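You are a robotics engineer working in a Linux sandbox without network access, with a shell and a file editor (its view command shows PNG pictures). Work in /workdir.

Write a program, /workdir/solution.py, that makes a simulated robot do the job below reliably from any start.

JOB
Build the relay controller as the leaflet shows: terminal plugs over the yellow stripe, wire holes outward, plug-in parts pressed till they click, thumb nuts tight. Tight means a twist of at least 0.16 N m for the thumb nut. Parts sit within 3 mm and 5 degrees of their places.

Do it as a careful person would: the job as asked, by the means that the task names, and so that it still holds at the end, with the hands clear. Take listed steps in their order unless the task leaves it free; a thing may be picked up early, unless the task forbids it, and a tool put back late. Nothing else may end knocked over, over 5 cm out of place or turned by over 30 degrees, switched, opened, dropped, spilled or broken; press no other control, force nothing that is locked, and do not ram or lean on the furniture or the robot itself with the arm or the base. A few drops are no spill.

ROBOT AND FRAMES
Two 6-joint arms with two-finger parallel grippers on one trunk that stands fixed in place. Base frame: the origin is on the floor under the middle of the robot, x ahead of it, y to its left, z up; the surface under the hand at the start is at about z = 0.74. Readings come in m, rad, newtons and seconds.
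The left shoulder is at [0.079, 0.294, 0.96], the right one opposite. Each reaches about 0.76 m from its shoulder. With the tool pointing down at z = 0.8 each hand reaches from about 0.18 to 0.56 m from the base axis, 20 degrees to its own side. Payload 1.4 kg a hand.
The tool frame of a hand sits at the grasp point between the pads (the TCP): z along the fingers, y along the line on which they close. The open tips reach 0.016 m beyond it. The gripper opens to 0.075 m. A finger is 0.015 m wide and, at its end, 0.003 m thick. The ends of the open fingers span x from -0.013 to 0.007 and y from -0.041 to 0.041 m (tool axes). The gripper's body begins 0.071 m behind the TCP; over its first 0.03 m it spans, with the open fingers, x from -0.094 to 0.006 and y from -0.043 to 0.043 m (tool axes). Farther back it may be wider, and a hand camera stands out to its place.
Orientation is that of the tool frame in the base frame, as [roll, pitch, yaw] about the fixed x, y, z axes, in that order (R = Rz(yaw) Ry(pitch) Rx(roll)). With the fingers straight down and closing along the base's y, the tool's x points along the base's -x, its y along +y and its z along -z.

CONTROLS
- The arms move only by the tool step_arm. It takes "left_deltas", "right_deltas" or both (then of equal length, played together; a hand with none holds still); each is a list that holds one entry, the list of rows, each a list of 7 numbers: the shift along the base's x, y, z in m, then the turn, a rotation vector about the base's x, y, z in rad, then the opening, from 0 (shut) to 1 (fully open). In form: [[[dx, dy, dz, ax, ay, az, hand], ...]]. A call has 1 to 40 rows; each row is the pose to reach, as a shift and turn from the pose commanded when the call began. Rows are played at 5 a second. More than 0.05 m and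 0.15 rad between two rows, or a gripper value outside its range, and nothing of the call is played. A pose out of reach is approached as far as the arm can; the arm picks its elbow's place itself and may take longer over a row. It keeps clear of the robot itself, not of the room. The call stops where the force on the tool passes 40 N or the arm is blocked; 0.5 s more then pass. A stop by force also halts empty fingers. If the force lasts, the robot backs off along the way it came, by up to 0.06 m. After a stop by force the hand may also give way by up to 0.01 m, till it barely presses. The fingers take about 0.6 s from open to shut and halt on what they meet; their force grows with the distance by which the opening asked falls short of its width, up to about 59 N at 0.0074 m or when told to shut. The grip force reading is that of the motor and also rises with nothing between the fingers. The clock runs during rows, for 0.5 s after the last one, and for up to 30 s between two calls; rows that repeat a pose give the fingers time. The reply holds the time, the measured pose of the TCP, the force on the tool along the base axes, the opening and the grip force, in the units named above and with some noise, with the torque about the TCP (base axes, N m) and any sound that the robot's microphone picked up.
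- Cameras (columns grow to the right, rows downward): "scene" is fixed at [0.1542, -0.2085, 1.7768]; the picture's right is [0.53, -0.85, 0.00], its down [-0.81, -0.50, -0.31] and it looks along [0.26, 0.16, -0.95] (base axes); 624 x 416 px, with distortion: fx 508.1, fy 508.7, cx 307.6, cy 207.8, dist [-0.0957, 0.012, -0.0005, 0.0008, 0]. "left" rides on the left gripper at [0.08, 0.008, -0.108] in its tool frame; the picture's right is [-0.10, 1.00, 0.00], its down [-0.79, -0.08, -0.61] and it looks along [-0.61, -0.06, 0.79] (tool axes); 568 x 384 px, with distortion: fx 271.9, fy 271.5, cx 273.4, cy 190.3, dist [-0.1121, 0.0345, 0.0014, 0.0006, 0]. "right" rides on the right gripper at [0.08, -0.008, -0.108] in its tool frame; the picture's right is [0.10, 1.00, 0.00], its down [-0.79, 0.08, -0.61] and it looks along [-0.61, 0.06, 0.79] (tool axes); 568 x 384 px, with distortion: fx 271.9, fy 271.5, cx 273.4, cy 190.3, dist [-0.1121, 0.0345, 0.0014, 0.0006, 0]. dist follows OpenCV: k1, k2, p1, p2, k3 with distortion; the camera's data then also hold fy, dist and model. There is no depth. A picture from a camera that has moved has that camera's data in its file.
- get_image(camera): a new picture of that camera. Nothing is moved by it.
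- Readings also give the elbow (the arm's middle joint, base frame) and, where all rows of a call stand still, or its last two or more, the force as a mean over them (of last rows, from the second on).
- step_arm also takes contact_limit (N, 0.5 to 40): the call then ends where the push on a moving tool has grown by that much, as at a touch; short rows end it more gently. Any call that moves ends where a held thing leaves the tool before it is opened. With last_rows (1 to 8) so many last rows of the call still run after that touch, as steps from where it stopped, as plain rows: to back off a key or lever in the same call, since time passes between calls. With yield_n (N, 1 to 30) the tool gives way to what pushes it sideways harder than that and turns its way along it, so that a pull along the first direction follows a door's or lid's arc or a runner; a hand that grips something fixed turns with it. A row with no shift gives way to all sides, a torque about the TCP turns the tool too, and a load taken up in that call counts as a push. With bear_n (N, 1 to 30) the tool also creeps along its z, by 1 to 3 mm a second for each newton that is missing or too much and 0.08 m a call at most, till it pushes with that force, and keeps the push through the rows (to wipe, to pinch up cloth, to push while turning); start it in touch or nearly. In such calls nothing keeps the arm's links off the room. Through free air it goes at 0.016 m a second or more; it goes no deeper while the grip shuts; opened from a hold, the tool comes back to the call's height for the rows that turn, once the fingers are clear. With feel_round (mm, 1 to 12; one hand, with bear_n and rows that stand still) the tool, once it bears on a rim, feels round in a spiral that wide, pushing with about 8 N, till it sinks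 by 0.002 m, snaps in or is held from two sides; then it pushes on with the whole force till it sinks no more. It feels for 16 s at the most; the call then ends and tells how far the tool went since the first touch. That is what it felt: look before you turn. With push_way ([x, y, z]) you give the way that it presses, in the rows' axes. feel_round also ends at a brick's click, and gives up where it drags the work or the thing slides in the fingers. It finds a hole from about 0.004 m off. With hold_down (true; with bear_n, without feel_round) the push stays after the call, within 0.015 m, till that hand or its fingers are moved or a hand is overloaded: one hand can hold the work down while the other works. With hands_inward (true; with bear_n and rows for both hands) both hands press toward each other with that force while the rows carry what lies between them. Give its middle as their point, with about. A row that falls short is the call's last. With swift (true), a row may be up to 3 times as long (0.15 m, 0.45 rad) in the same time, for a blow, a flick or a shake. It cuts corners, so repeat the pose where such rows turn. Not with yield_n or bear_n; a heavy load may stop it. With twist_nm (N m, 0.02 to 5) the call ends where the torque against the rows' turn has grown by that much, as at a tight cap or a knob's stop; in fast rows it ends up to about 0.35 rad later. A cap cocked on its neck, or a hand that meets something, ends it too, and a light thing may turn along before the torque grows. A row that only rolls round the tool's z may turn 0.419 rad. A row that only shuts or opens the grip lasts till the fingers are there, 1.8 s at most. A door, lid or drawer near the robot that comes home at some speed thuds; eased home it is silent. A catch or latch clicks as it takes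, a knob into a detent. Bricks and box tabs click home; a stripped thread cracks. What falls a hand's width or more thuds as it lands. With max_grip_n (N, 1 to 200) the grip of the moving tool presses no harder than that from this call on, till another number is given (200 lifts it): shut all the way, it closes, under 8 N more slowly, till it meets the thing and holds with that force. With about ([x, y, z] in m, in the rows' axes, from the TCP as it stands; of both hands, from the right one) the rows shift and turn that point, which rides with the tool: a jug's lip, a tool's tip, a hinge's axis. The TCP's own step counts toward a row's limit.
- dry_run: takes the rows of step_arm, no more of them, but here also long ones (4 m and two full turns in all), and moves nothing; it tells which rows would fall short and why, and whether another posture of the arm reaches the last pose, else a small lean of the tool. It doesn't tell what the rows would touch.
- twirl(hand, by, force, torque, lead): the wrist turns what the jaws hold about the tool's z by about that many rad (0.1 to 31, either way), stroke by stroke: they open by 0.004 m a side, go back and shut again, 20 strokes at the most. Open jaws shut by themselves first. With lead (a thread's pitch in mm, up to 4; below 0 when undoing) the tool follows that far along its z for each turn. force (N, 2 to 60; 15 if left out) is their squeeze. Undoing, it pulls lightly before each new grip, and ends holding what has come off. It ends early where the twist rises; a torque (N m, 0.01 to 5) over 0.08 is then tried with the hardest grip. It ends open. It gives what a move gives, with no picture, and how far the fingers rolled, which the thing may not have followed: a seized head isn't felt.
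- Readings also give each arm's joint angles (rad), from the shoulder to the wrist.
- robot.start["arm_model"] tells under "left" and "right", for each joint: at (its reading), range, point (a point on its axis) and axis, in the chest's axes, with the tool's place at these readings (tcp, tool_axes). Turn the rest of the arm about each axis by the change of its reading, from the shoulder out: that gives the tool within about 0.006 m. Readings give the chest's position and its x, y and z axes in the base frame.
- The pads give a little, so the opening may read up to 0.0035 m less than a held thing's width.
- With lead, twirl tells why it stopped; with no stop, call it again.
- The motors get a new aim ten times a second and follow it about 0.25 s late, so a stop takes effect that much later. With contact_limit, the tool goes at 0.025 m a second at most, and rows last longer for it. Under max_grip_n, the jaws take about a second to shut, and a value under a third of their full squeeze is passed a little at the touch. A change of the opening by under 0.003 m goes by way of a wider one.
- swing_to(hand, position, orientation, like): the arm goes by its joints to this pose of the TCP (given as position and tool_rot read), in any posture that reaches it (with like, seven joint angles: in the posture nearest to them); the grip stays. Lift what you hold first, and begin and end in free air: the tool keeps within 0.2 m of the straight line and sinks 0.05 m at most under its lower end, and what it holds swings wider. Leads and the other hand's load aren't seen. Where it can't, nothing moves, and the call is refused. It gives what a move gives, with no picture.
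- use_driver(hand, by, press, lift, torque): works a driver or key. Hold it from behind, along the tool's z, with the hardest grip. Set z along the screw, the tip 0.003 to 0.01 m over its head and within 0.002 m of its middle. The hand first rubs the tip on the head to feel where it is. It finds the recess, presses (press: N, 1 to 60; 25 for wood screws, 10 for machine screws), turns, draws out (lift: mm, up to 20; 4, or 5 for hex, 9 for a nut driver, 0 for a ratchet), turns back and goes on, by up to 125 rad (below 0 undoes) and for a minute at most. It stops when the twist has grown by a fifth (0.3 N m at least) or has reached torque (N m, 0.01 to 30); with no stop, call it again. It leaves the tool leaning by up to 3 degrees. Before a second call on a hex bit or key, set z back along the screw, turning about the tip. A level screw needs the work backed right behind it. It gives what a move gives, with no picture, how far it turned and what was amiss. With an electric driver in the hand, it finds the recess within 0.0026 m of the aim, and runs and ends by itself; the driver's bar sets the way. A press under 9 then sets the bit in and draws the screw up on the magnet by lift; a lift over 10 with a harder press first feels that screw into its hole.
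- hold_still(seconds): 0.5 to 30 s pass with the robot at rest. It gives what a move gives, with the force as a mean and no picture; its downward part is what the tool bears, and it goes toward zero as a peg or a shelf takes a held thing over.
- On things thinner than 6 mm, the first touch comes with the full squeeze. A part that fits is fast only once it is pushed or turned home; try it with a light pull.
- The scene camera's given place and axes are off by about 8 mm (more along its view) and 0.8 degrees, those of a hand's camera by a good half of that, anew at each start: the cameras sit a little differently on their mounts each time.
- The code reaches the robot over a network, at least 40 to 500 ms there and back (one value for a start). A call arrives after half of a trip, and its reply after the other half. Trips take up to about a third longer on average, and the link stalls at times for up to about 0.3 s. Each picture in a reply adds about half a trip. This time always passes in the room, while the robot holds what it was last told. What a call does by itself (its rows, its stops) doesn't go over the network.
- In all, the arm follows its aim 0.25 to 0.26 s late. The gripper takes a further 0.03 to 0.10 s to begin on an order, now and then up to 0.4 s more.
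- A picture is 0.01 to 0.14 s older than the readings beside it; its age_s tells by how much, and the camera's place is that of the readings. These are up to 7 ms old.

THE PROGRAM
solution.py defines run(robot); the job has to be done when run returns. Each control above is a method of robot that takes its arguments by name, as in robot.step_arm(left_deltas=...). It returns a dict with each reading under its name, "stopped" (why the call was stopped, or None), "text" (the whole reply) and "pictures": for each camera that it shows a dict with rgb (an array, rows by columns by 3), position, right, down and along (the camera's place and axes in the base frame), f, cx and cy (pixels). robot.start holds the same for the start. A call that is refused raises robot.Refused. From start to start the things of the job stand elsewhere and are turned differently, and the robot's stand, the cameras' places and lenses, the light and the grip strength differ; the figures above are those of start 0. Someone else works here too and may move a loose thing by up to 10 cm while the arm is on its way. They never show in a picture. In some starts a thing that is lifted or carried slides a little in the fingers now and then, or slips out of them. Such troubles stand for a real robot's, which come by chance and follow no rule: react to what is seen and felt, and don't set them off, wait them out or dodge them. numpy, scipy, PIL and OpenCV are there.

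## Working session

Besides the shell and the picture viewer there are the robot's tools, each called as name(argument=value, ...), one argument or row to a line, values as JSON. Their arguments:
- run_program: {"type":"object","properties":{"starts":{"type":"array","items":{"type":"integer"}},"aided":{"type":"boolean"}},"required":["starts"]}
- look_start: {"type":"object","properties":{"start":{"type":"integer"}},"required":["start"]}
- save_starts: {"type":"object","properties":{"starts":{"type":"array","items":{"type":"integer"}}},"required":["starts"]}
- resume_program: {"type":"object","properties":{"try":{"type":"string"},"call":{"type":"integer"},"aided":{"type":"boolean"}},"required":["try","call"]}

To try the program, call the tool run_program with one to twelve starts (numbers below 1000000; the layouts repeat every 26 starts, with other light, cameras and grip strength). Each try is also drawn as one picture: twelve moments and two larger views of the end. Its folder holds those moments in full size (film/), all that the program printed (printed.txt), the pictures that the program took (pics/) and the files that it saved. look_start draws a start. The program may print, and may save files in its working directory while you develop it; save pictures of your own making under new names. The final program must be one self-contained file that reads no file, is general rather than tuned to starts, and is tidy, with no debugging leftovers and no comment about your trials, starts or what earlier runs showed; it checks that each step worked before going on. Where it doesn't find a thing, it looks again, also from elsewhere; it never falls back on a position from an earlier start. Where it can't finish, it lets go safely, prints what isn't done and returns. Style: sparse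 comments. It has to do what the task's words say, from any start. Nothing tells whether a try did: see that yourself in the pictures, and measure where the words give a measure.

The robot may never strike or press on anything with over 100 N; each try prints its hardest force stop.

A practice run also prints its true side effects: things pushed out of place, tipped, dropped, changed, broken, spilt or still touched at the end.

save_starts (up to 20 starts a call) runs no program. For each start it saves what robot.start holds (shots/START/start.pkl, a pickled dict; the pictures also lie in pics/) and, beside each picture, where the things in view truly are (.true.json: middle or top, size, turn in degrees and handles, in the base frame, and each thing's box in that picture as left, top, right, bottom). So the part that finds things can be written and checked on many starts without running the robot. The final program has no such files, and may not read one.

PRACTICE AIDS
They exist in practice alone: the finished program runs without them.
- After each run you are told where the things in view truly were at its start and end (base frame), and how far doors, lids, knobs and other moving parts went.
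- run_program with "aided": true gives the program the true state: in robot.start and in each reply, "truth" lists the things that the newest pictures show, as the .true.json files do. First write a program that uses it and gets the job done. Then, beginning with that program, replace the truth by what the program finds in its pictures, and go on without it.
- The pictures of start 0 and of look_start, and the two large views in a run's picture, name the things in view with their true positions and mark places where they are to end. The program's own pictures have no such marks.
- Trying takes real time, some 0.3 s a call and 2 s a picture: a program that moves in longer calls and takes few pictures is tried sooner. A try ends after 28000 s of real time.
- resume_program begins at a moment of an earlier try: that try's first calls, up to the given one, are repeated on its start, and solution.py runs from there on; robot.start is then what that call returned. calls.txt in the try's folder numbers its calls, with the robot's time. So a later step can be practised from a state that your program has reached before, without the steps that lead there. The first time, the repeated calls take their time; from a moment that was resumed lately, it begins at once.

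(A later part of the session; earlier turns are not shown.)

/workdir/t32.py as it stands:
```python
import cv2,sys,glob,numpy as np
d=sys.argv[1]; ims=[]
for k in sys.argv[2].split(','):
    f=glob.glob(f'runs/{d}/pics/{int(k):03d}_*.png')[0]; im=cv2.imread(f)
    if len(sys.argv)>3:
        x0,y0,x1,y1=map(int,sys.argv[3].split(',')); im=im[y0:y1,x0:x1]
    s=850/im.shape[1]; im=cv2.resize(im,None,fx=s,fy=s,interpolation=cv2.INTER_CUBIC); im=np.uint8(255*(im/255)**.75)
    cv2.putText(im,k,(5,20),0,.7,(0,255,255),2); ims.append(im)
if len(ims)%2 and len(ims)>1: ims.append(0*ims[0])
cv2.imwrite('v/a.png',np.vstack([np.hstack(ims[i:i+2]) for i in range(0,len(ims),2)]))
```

View /workdir/v/b.png

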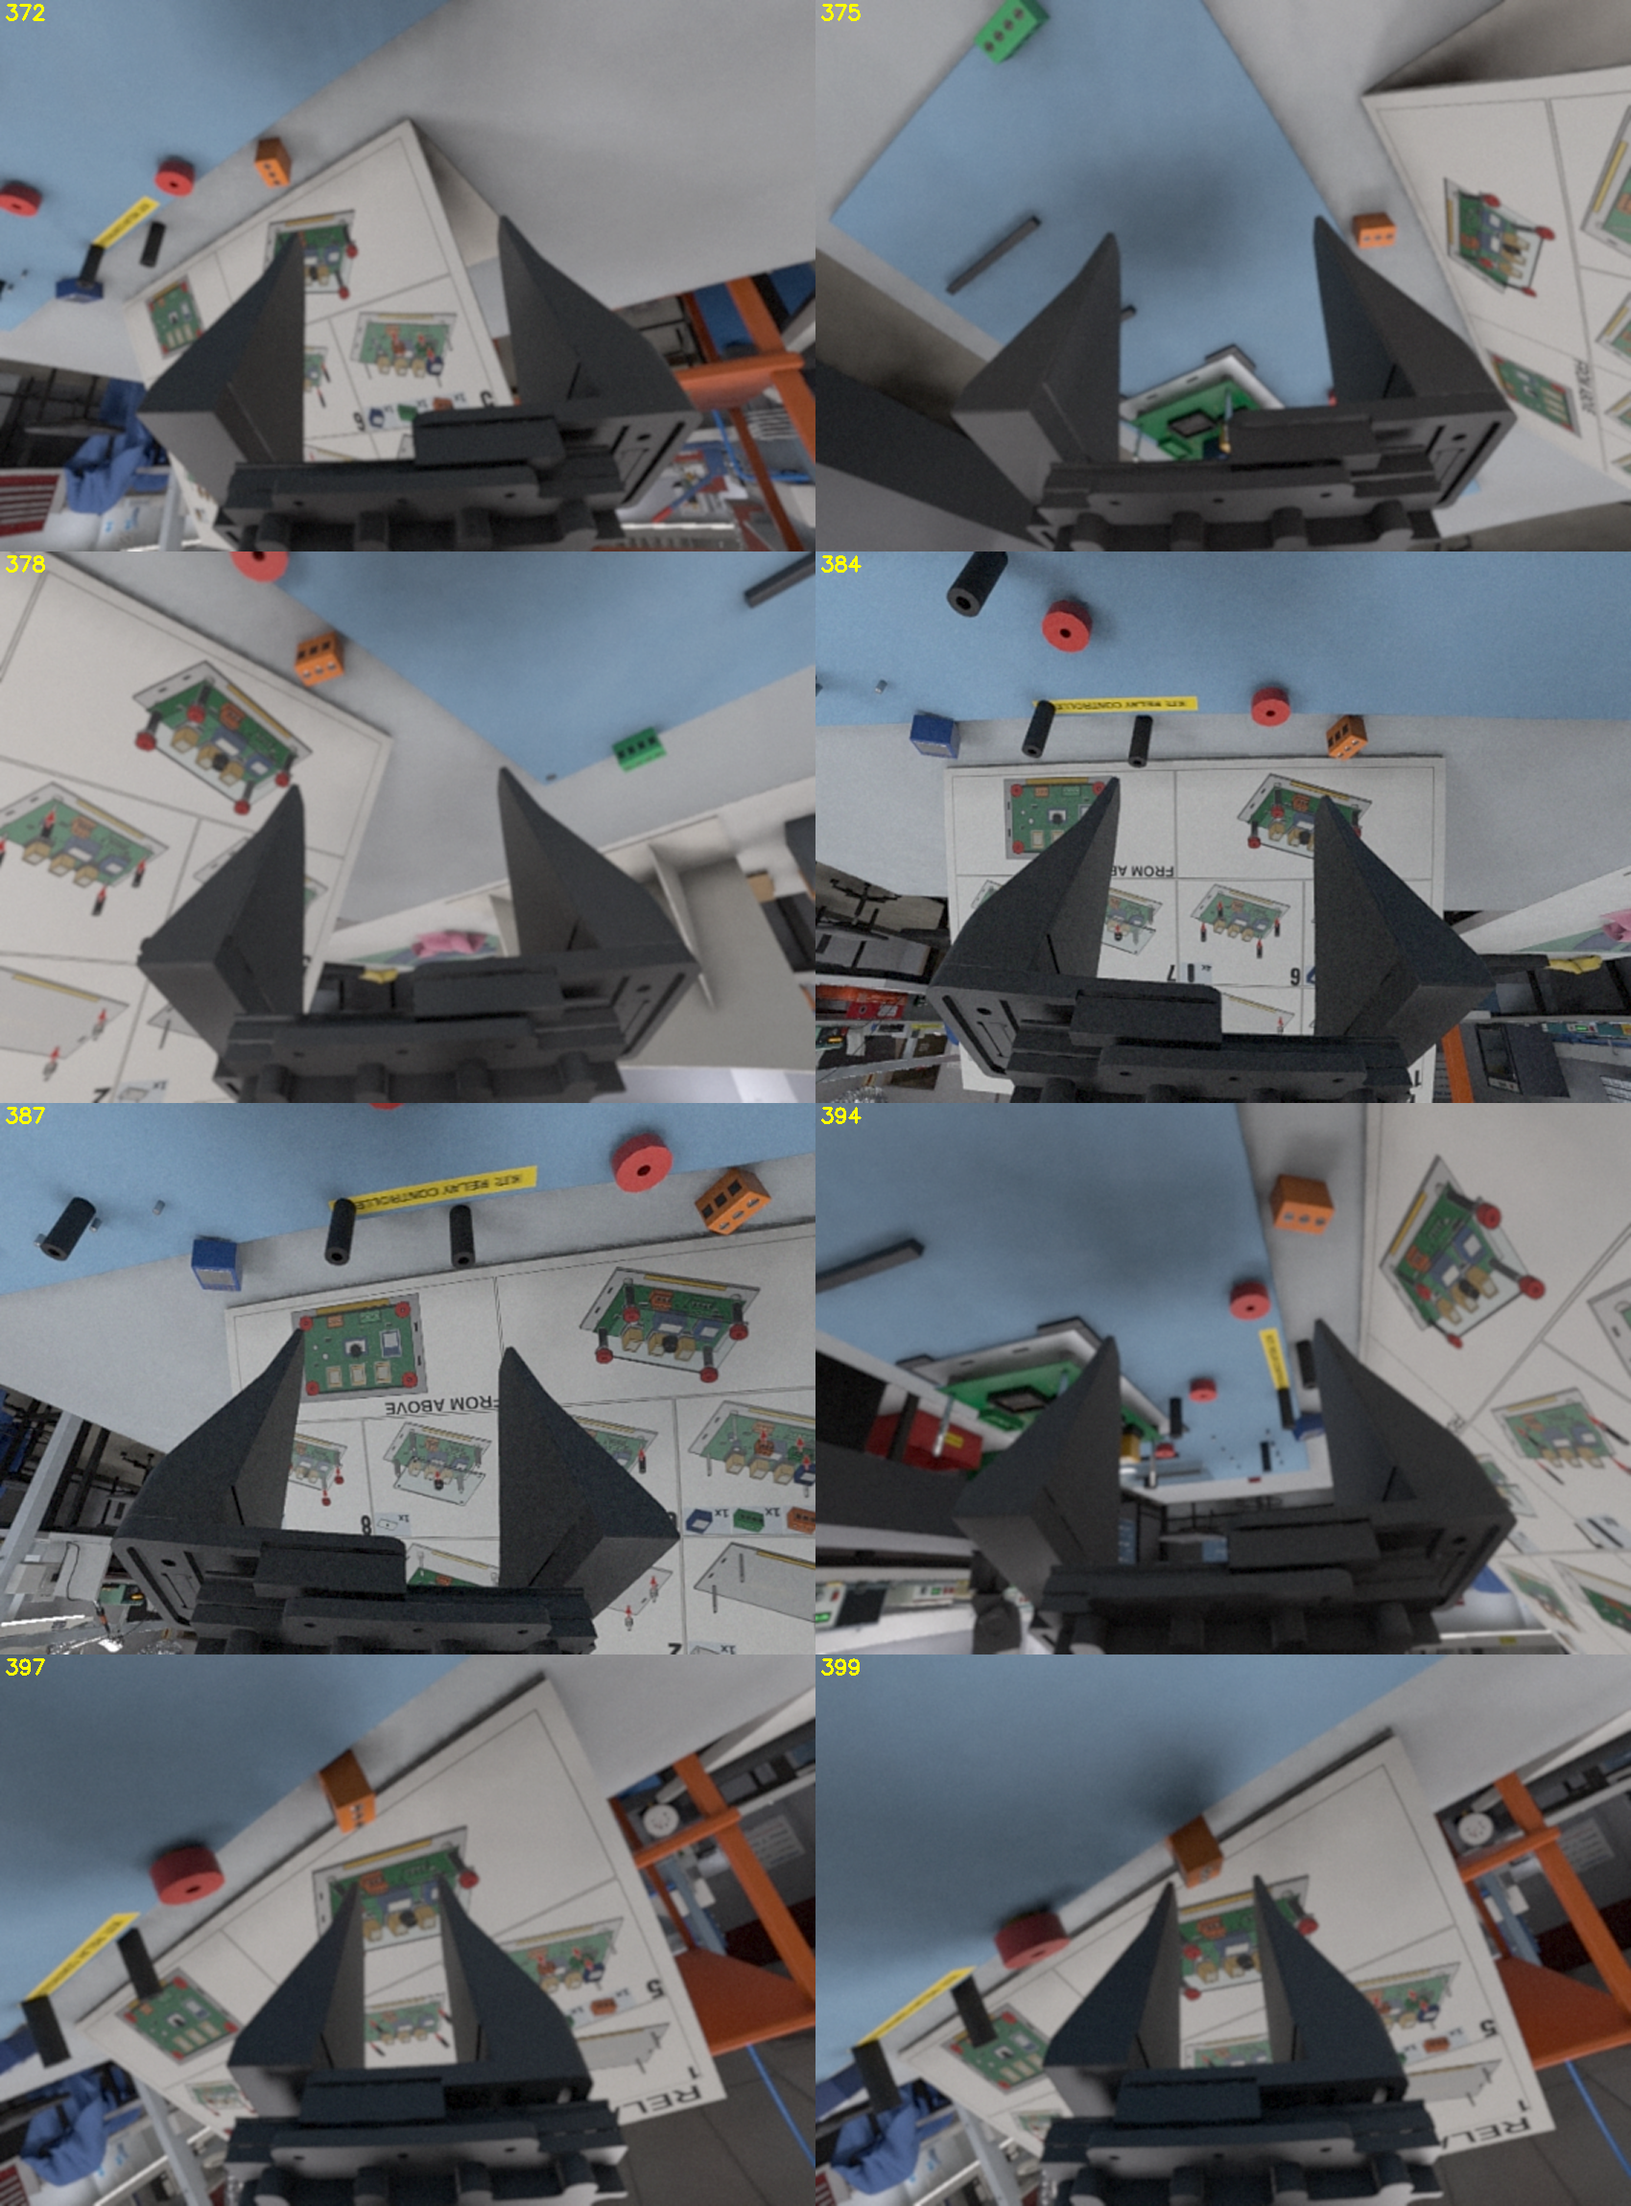

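```bash
cd /workdir && python3 t32.py 023_start1027 344,347,351,354,357,360 && cp v/a.png v/b.png; sed -n 296,335p runs/023_start1027/calls.txt | tr '\n' ';'; cat t30.py; grep -n "====" runs/021_start195/trace.txt | head -30
```

```text
296 421.5 s step_arm;297 421.7 s get_image;298 424.3 s step_arm;299 427.2 s step_arm;300 428.4 s step_arm;301 429.7 s step_arm;302 430.9 s step_arm;303 431.1 s dry_run;304 433.0 s step_arm;305 433.2 s get_image;306 433.6 s dry_run;307 438.5 s step_arm;308 438.7 s get_image;309 439.3 s dry_run;310 441.2 s step_arm;311 441.4 s get_image;312 441.7 s dry_run;313 446.8 s step_arm;314 446.9 s get_image;315 447.6 s dry_run;316 451.1 s step_arm;317 451.3 s get_image;318 451.7 s get_image;319 453.3 s step_arm;320 453.5 s get_image;321 454.8 s step_arm;322 456.4 s step_arm;323 457.9 s step_arm;324 459.4 s step_arm;325 460.9 s step_arm;326 462.3 s step_arm;327 463.4 s step_arm;328 464.4 s swing_to;329 464.6 s dry_run;330 466.5 s step_arm;331 466.7 s get_image;332 467.0 s dry_run;333 470.5 s step_arm;334 470.7 s get_image;335 471.1 s dry_run;exec(open('t10.py').read().split('for d in sorted')[0])
import warnings; warnings.filterwarnings('ignore')
def mock(name):
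    R=Run(name); st=int(name.split('start')[1])%26; r=[r for k,r in sorted(R.N.items()) if len(r['parts'])>10][0]
    b=Bench.__new__(Bench); b.parts=[Part(KINDS[n],T) for n,T,f in r['parts']]; b.terrains={}; b.fixture=(FIXTURE,np.eye(4)); b.floor=Terrain([b.fixture,(NEXT_TABLE,np.eye(4))]); b.fixed=Terrain([(LEAFLET,r['leaflet'])],b.floor); b.arms=[]
    for h in HANDS:
        a=Arm.__new__(Arm); a.hand=h; a.calibration=Calibration(h,shift(*TRUE_SITE[st],.748)); a.setbacks=[]; b.arms.append(a)
    return b
if __name__=='__main__':
  for d in sum([sorted(glob.glob(f'runs/{a}')) for a in sys.argv[1:]],[]):
    b=mock(d[5:]); out=d[-7:]+' %d: '%len(b.parts); first={}
    for kind in ORDER:
        plan=Plan(b,kind,goals(kind))
        for p in b.loose(kind): first[p]=plan.taking(p).cost
    for kind in ORDER:
        Gs=goals(kind)
        for it in range(12):
            if not b.loose(kind): break
            plan=Plan(b,kind,Gs); g=min((plan.taking(p) for p in b.loose(kind)),key=lambda g:g.cost); p=g.part; f=first.pop(p,None)
            if not np.isfinite(g.cost): out+=f'\n   NOGRIP {kind.name} {fmt(p.T)} first {f:.1f}\n'; b.parts.remove(p); continue
            b.parts.remove(p); goal,c=plan.fitting(g.arm,g.hold,g.span,b.terrain())
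            if f is not None and (g.cost>7 or g.cost>f+1.5): out+='%s(%d,%d) %.0f/%.0f  '%(kind.name[0].upper(),*p.centre[:2]*1e3,f,g.cost)
            T,rest,c2=plan.leaving(g) if c>REGRIP_COST else (0,0,np.inf)
            if goal is not None and c<=c2: p.T=goal; p.fitted=True; Gs=[G for G in Gs if norm(G[:2,3]-goal[:2,3])>.01]
            elif T is None: out+='NOLEAVE '; continue
            else: p.T=tidied(kind,rest)
            b.parts.append(p)
    print(out)
3:  62   70.1 072 ==== short spacer right 0.168 0.011 <53.9 -356.7 0.0 | 0.0 -0.0 129.8> <53.9 -356.7 18.0 | -180.0 -0.0 84.8>
24:  97  111.8 114 ==== short spacer right 0.220 0.011 <132.7 -351.2 0.0 | 0.0 -0.0 -30.6> <132.7 -351.2 18.0 | 180.0 0.0 74.4>
42: 128  152.1 150 ==== short spacer right 0.762 0.011 <241.8 -243.2 -8.0 | 0.0 -0.0 -162.3> <241.6 -242.4 10.0 | 180.0 -5.0 -72.3>
60: 159  190.5 185 ==== short spacer left 6.149 0.011 <228.1 57.2 -8.0 | 0.0 -0.0 -107.0> <224.3 59.6 10.5 | -180.0 30.0 148.0>
78: 193  232.2 222 ==== board left 0.662 0.011 <-38.9 201.3 7.1 | 0.1 7.1 90.1> <-39.6 198.3 31.6 | -172.9 4.9 -179.3>
95: 222  265.5 254 ==== relay left 0.509 0.011 <144.0 241.2 0.0 | 0.0 -0.0 68.9> <143.4 239.8 29.9 | 180.0 10.0 -111.1>
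110: 249  297.5 283 ==== relay left 0.919 0.011 <165.1 305.2 0.0 | 0.0 -0.0 110.8> <162.9 304.4 29.7 | 180.0 15.0 -159.2>
124: 274  330.5 309 ==== relay left 1.676 0.011 <223.8 304.6 -8.0 | 0.0 -0.0 174.8> <220.7 304.8 21.5 | -180.0 20.0 174.8>
132: 308  366.9 345 ==== relay left 2.327 0.011 <286.3 349.8 -8.0 | 0.0 0.0 174.1> <282.5 350.2 21.2 | -180.0 25.0 174.1>
151: 342  408.9 381 ==== orange plug left 1.528 0.011 <222.1 153.0 -8.0 | -0.0 -0.0 65.4> <219.3 154.3 17.5 | 180.0 20.0 155.4>
167: 370  444.9 411 ==== green plug left 0.239 0.011 <122.3 378.5 0.0 | 0.0 0.0 90.7> <122.3 378.5 26.0 | 180.0 -0.0 -89.3>
181: 396  478.8 438 ==== processor module right 5.024 0.011 <212.3 -142.8 -3.5 | 7.6 3.3 153.4> <211.5 -141.4 21.2 | -176.6 7.4 -116.1>
192: 420  506.8 463 ==== processor module right 0.253 0.011 <110.8 -119.8 0.0 | -0.0 -0.0 -73.0> <110.8 -119.8 25.0 | -180.0 0.0 107.0>
218: 458  550.1 503 ==== long spacer right 0.207 0.011 <95.0 -31.9 0.0 | -0.0 -0.0 -73.7> <95.0 -31.9 34.0 | 180.0 -0.0 -58.7>
236: 489  591.6 535 ==== long spacer right 0.211 0.011 <154.0 -198.9 0.0 | 0.0 -0.0 -159.2> <154.0 -198.9 34.0 | -180.0 0.0 95.8>
253: 519  631.2 566 ==== long spacer right 0.642 0.011 <193.8 -46.6 0.0 | 0.0 -0.0 -162.7> <193.8 -47.4 34.0 | -180.0 -5.0 92.3>
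271: 549  666.2 597 ==== long spacer right 1.905 0.011 <217.1 14.8 -8.0 | 0.0 -0.0 -106.6> <217.0 11.7 25.5 | -180.0 -20.0 88.4>
301: 592  726.4 642 ==== cover right 0.209 0.011 <-30.9 -265.1 8.4 | 0.1 -0.0 84.5> <-30.9 -265.1 29.4 | 179.9 0.0 -95.5>
317: 619  757.3 670 ==== thumb nut right 0.154 0.011 <36.9 -151.9 0.0 | 0.0 -0.0 -109.1> <36.9 -151.9 18.5 | -180.0 0.0 115.9>
368: 705  923.6 759 ==== thumb nut right 0.256 0.011 <128.9 -5.7 0.0 | 0.0 -0.0 -116.4> <128.9 -5.7 18.5 | -180.0 0.0 108.6>
417: 784 1079.6 841 ==== thumb nut right 0.383 0.011 <107.4 -396.1 -5.7 | -0.0 -16.7 90.2> <107.4 -400.6 15.3 | 180.0 -11.7 90.2>
468: 866 1236.2 926 ==== thumb nut left 0.814 0.011 <188.9 101.0 0.0 | 0.0 -0.0 -135.4> <188.9 101.8 18.5 | 180.0 -5.0 -90.4>
```

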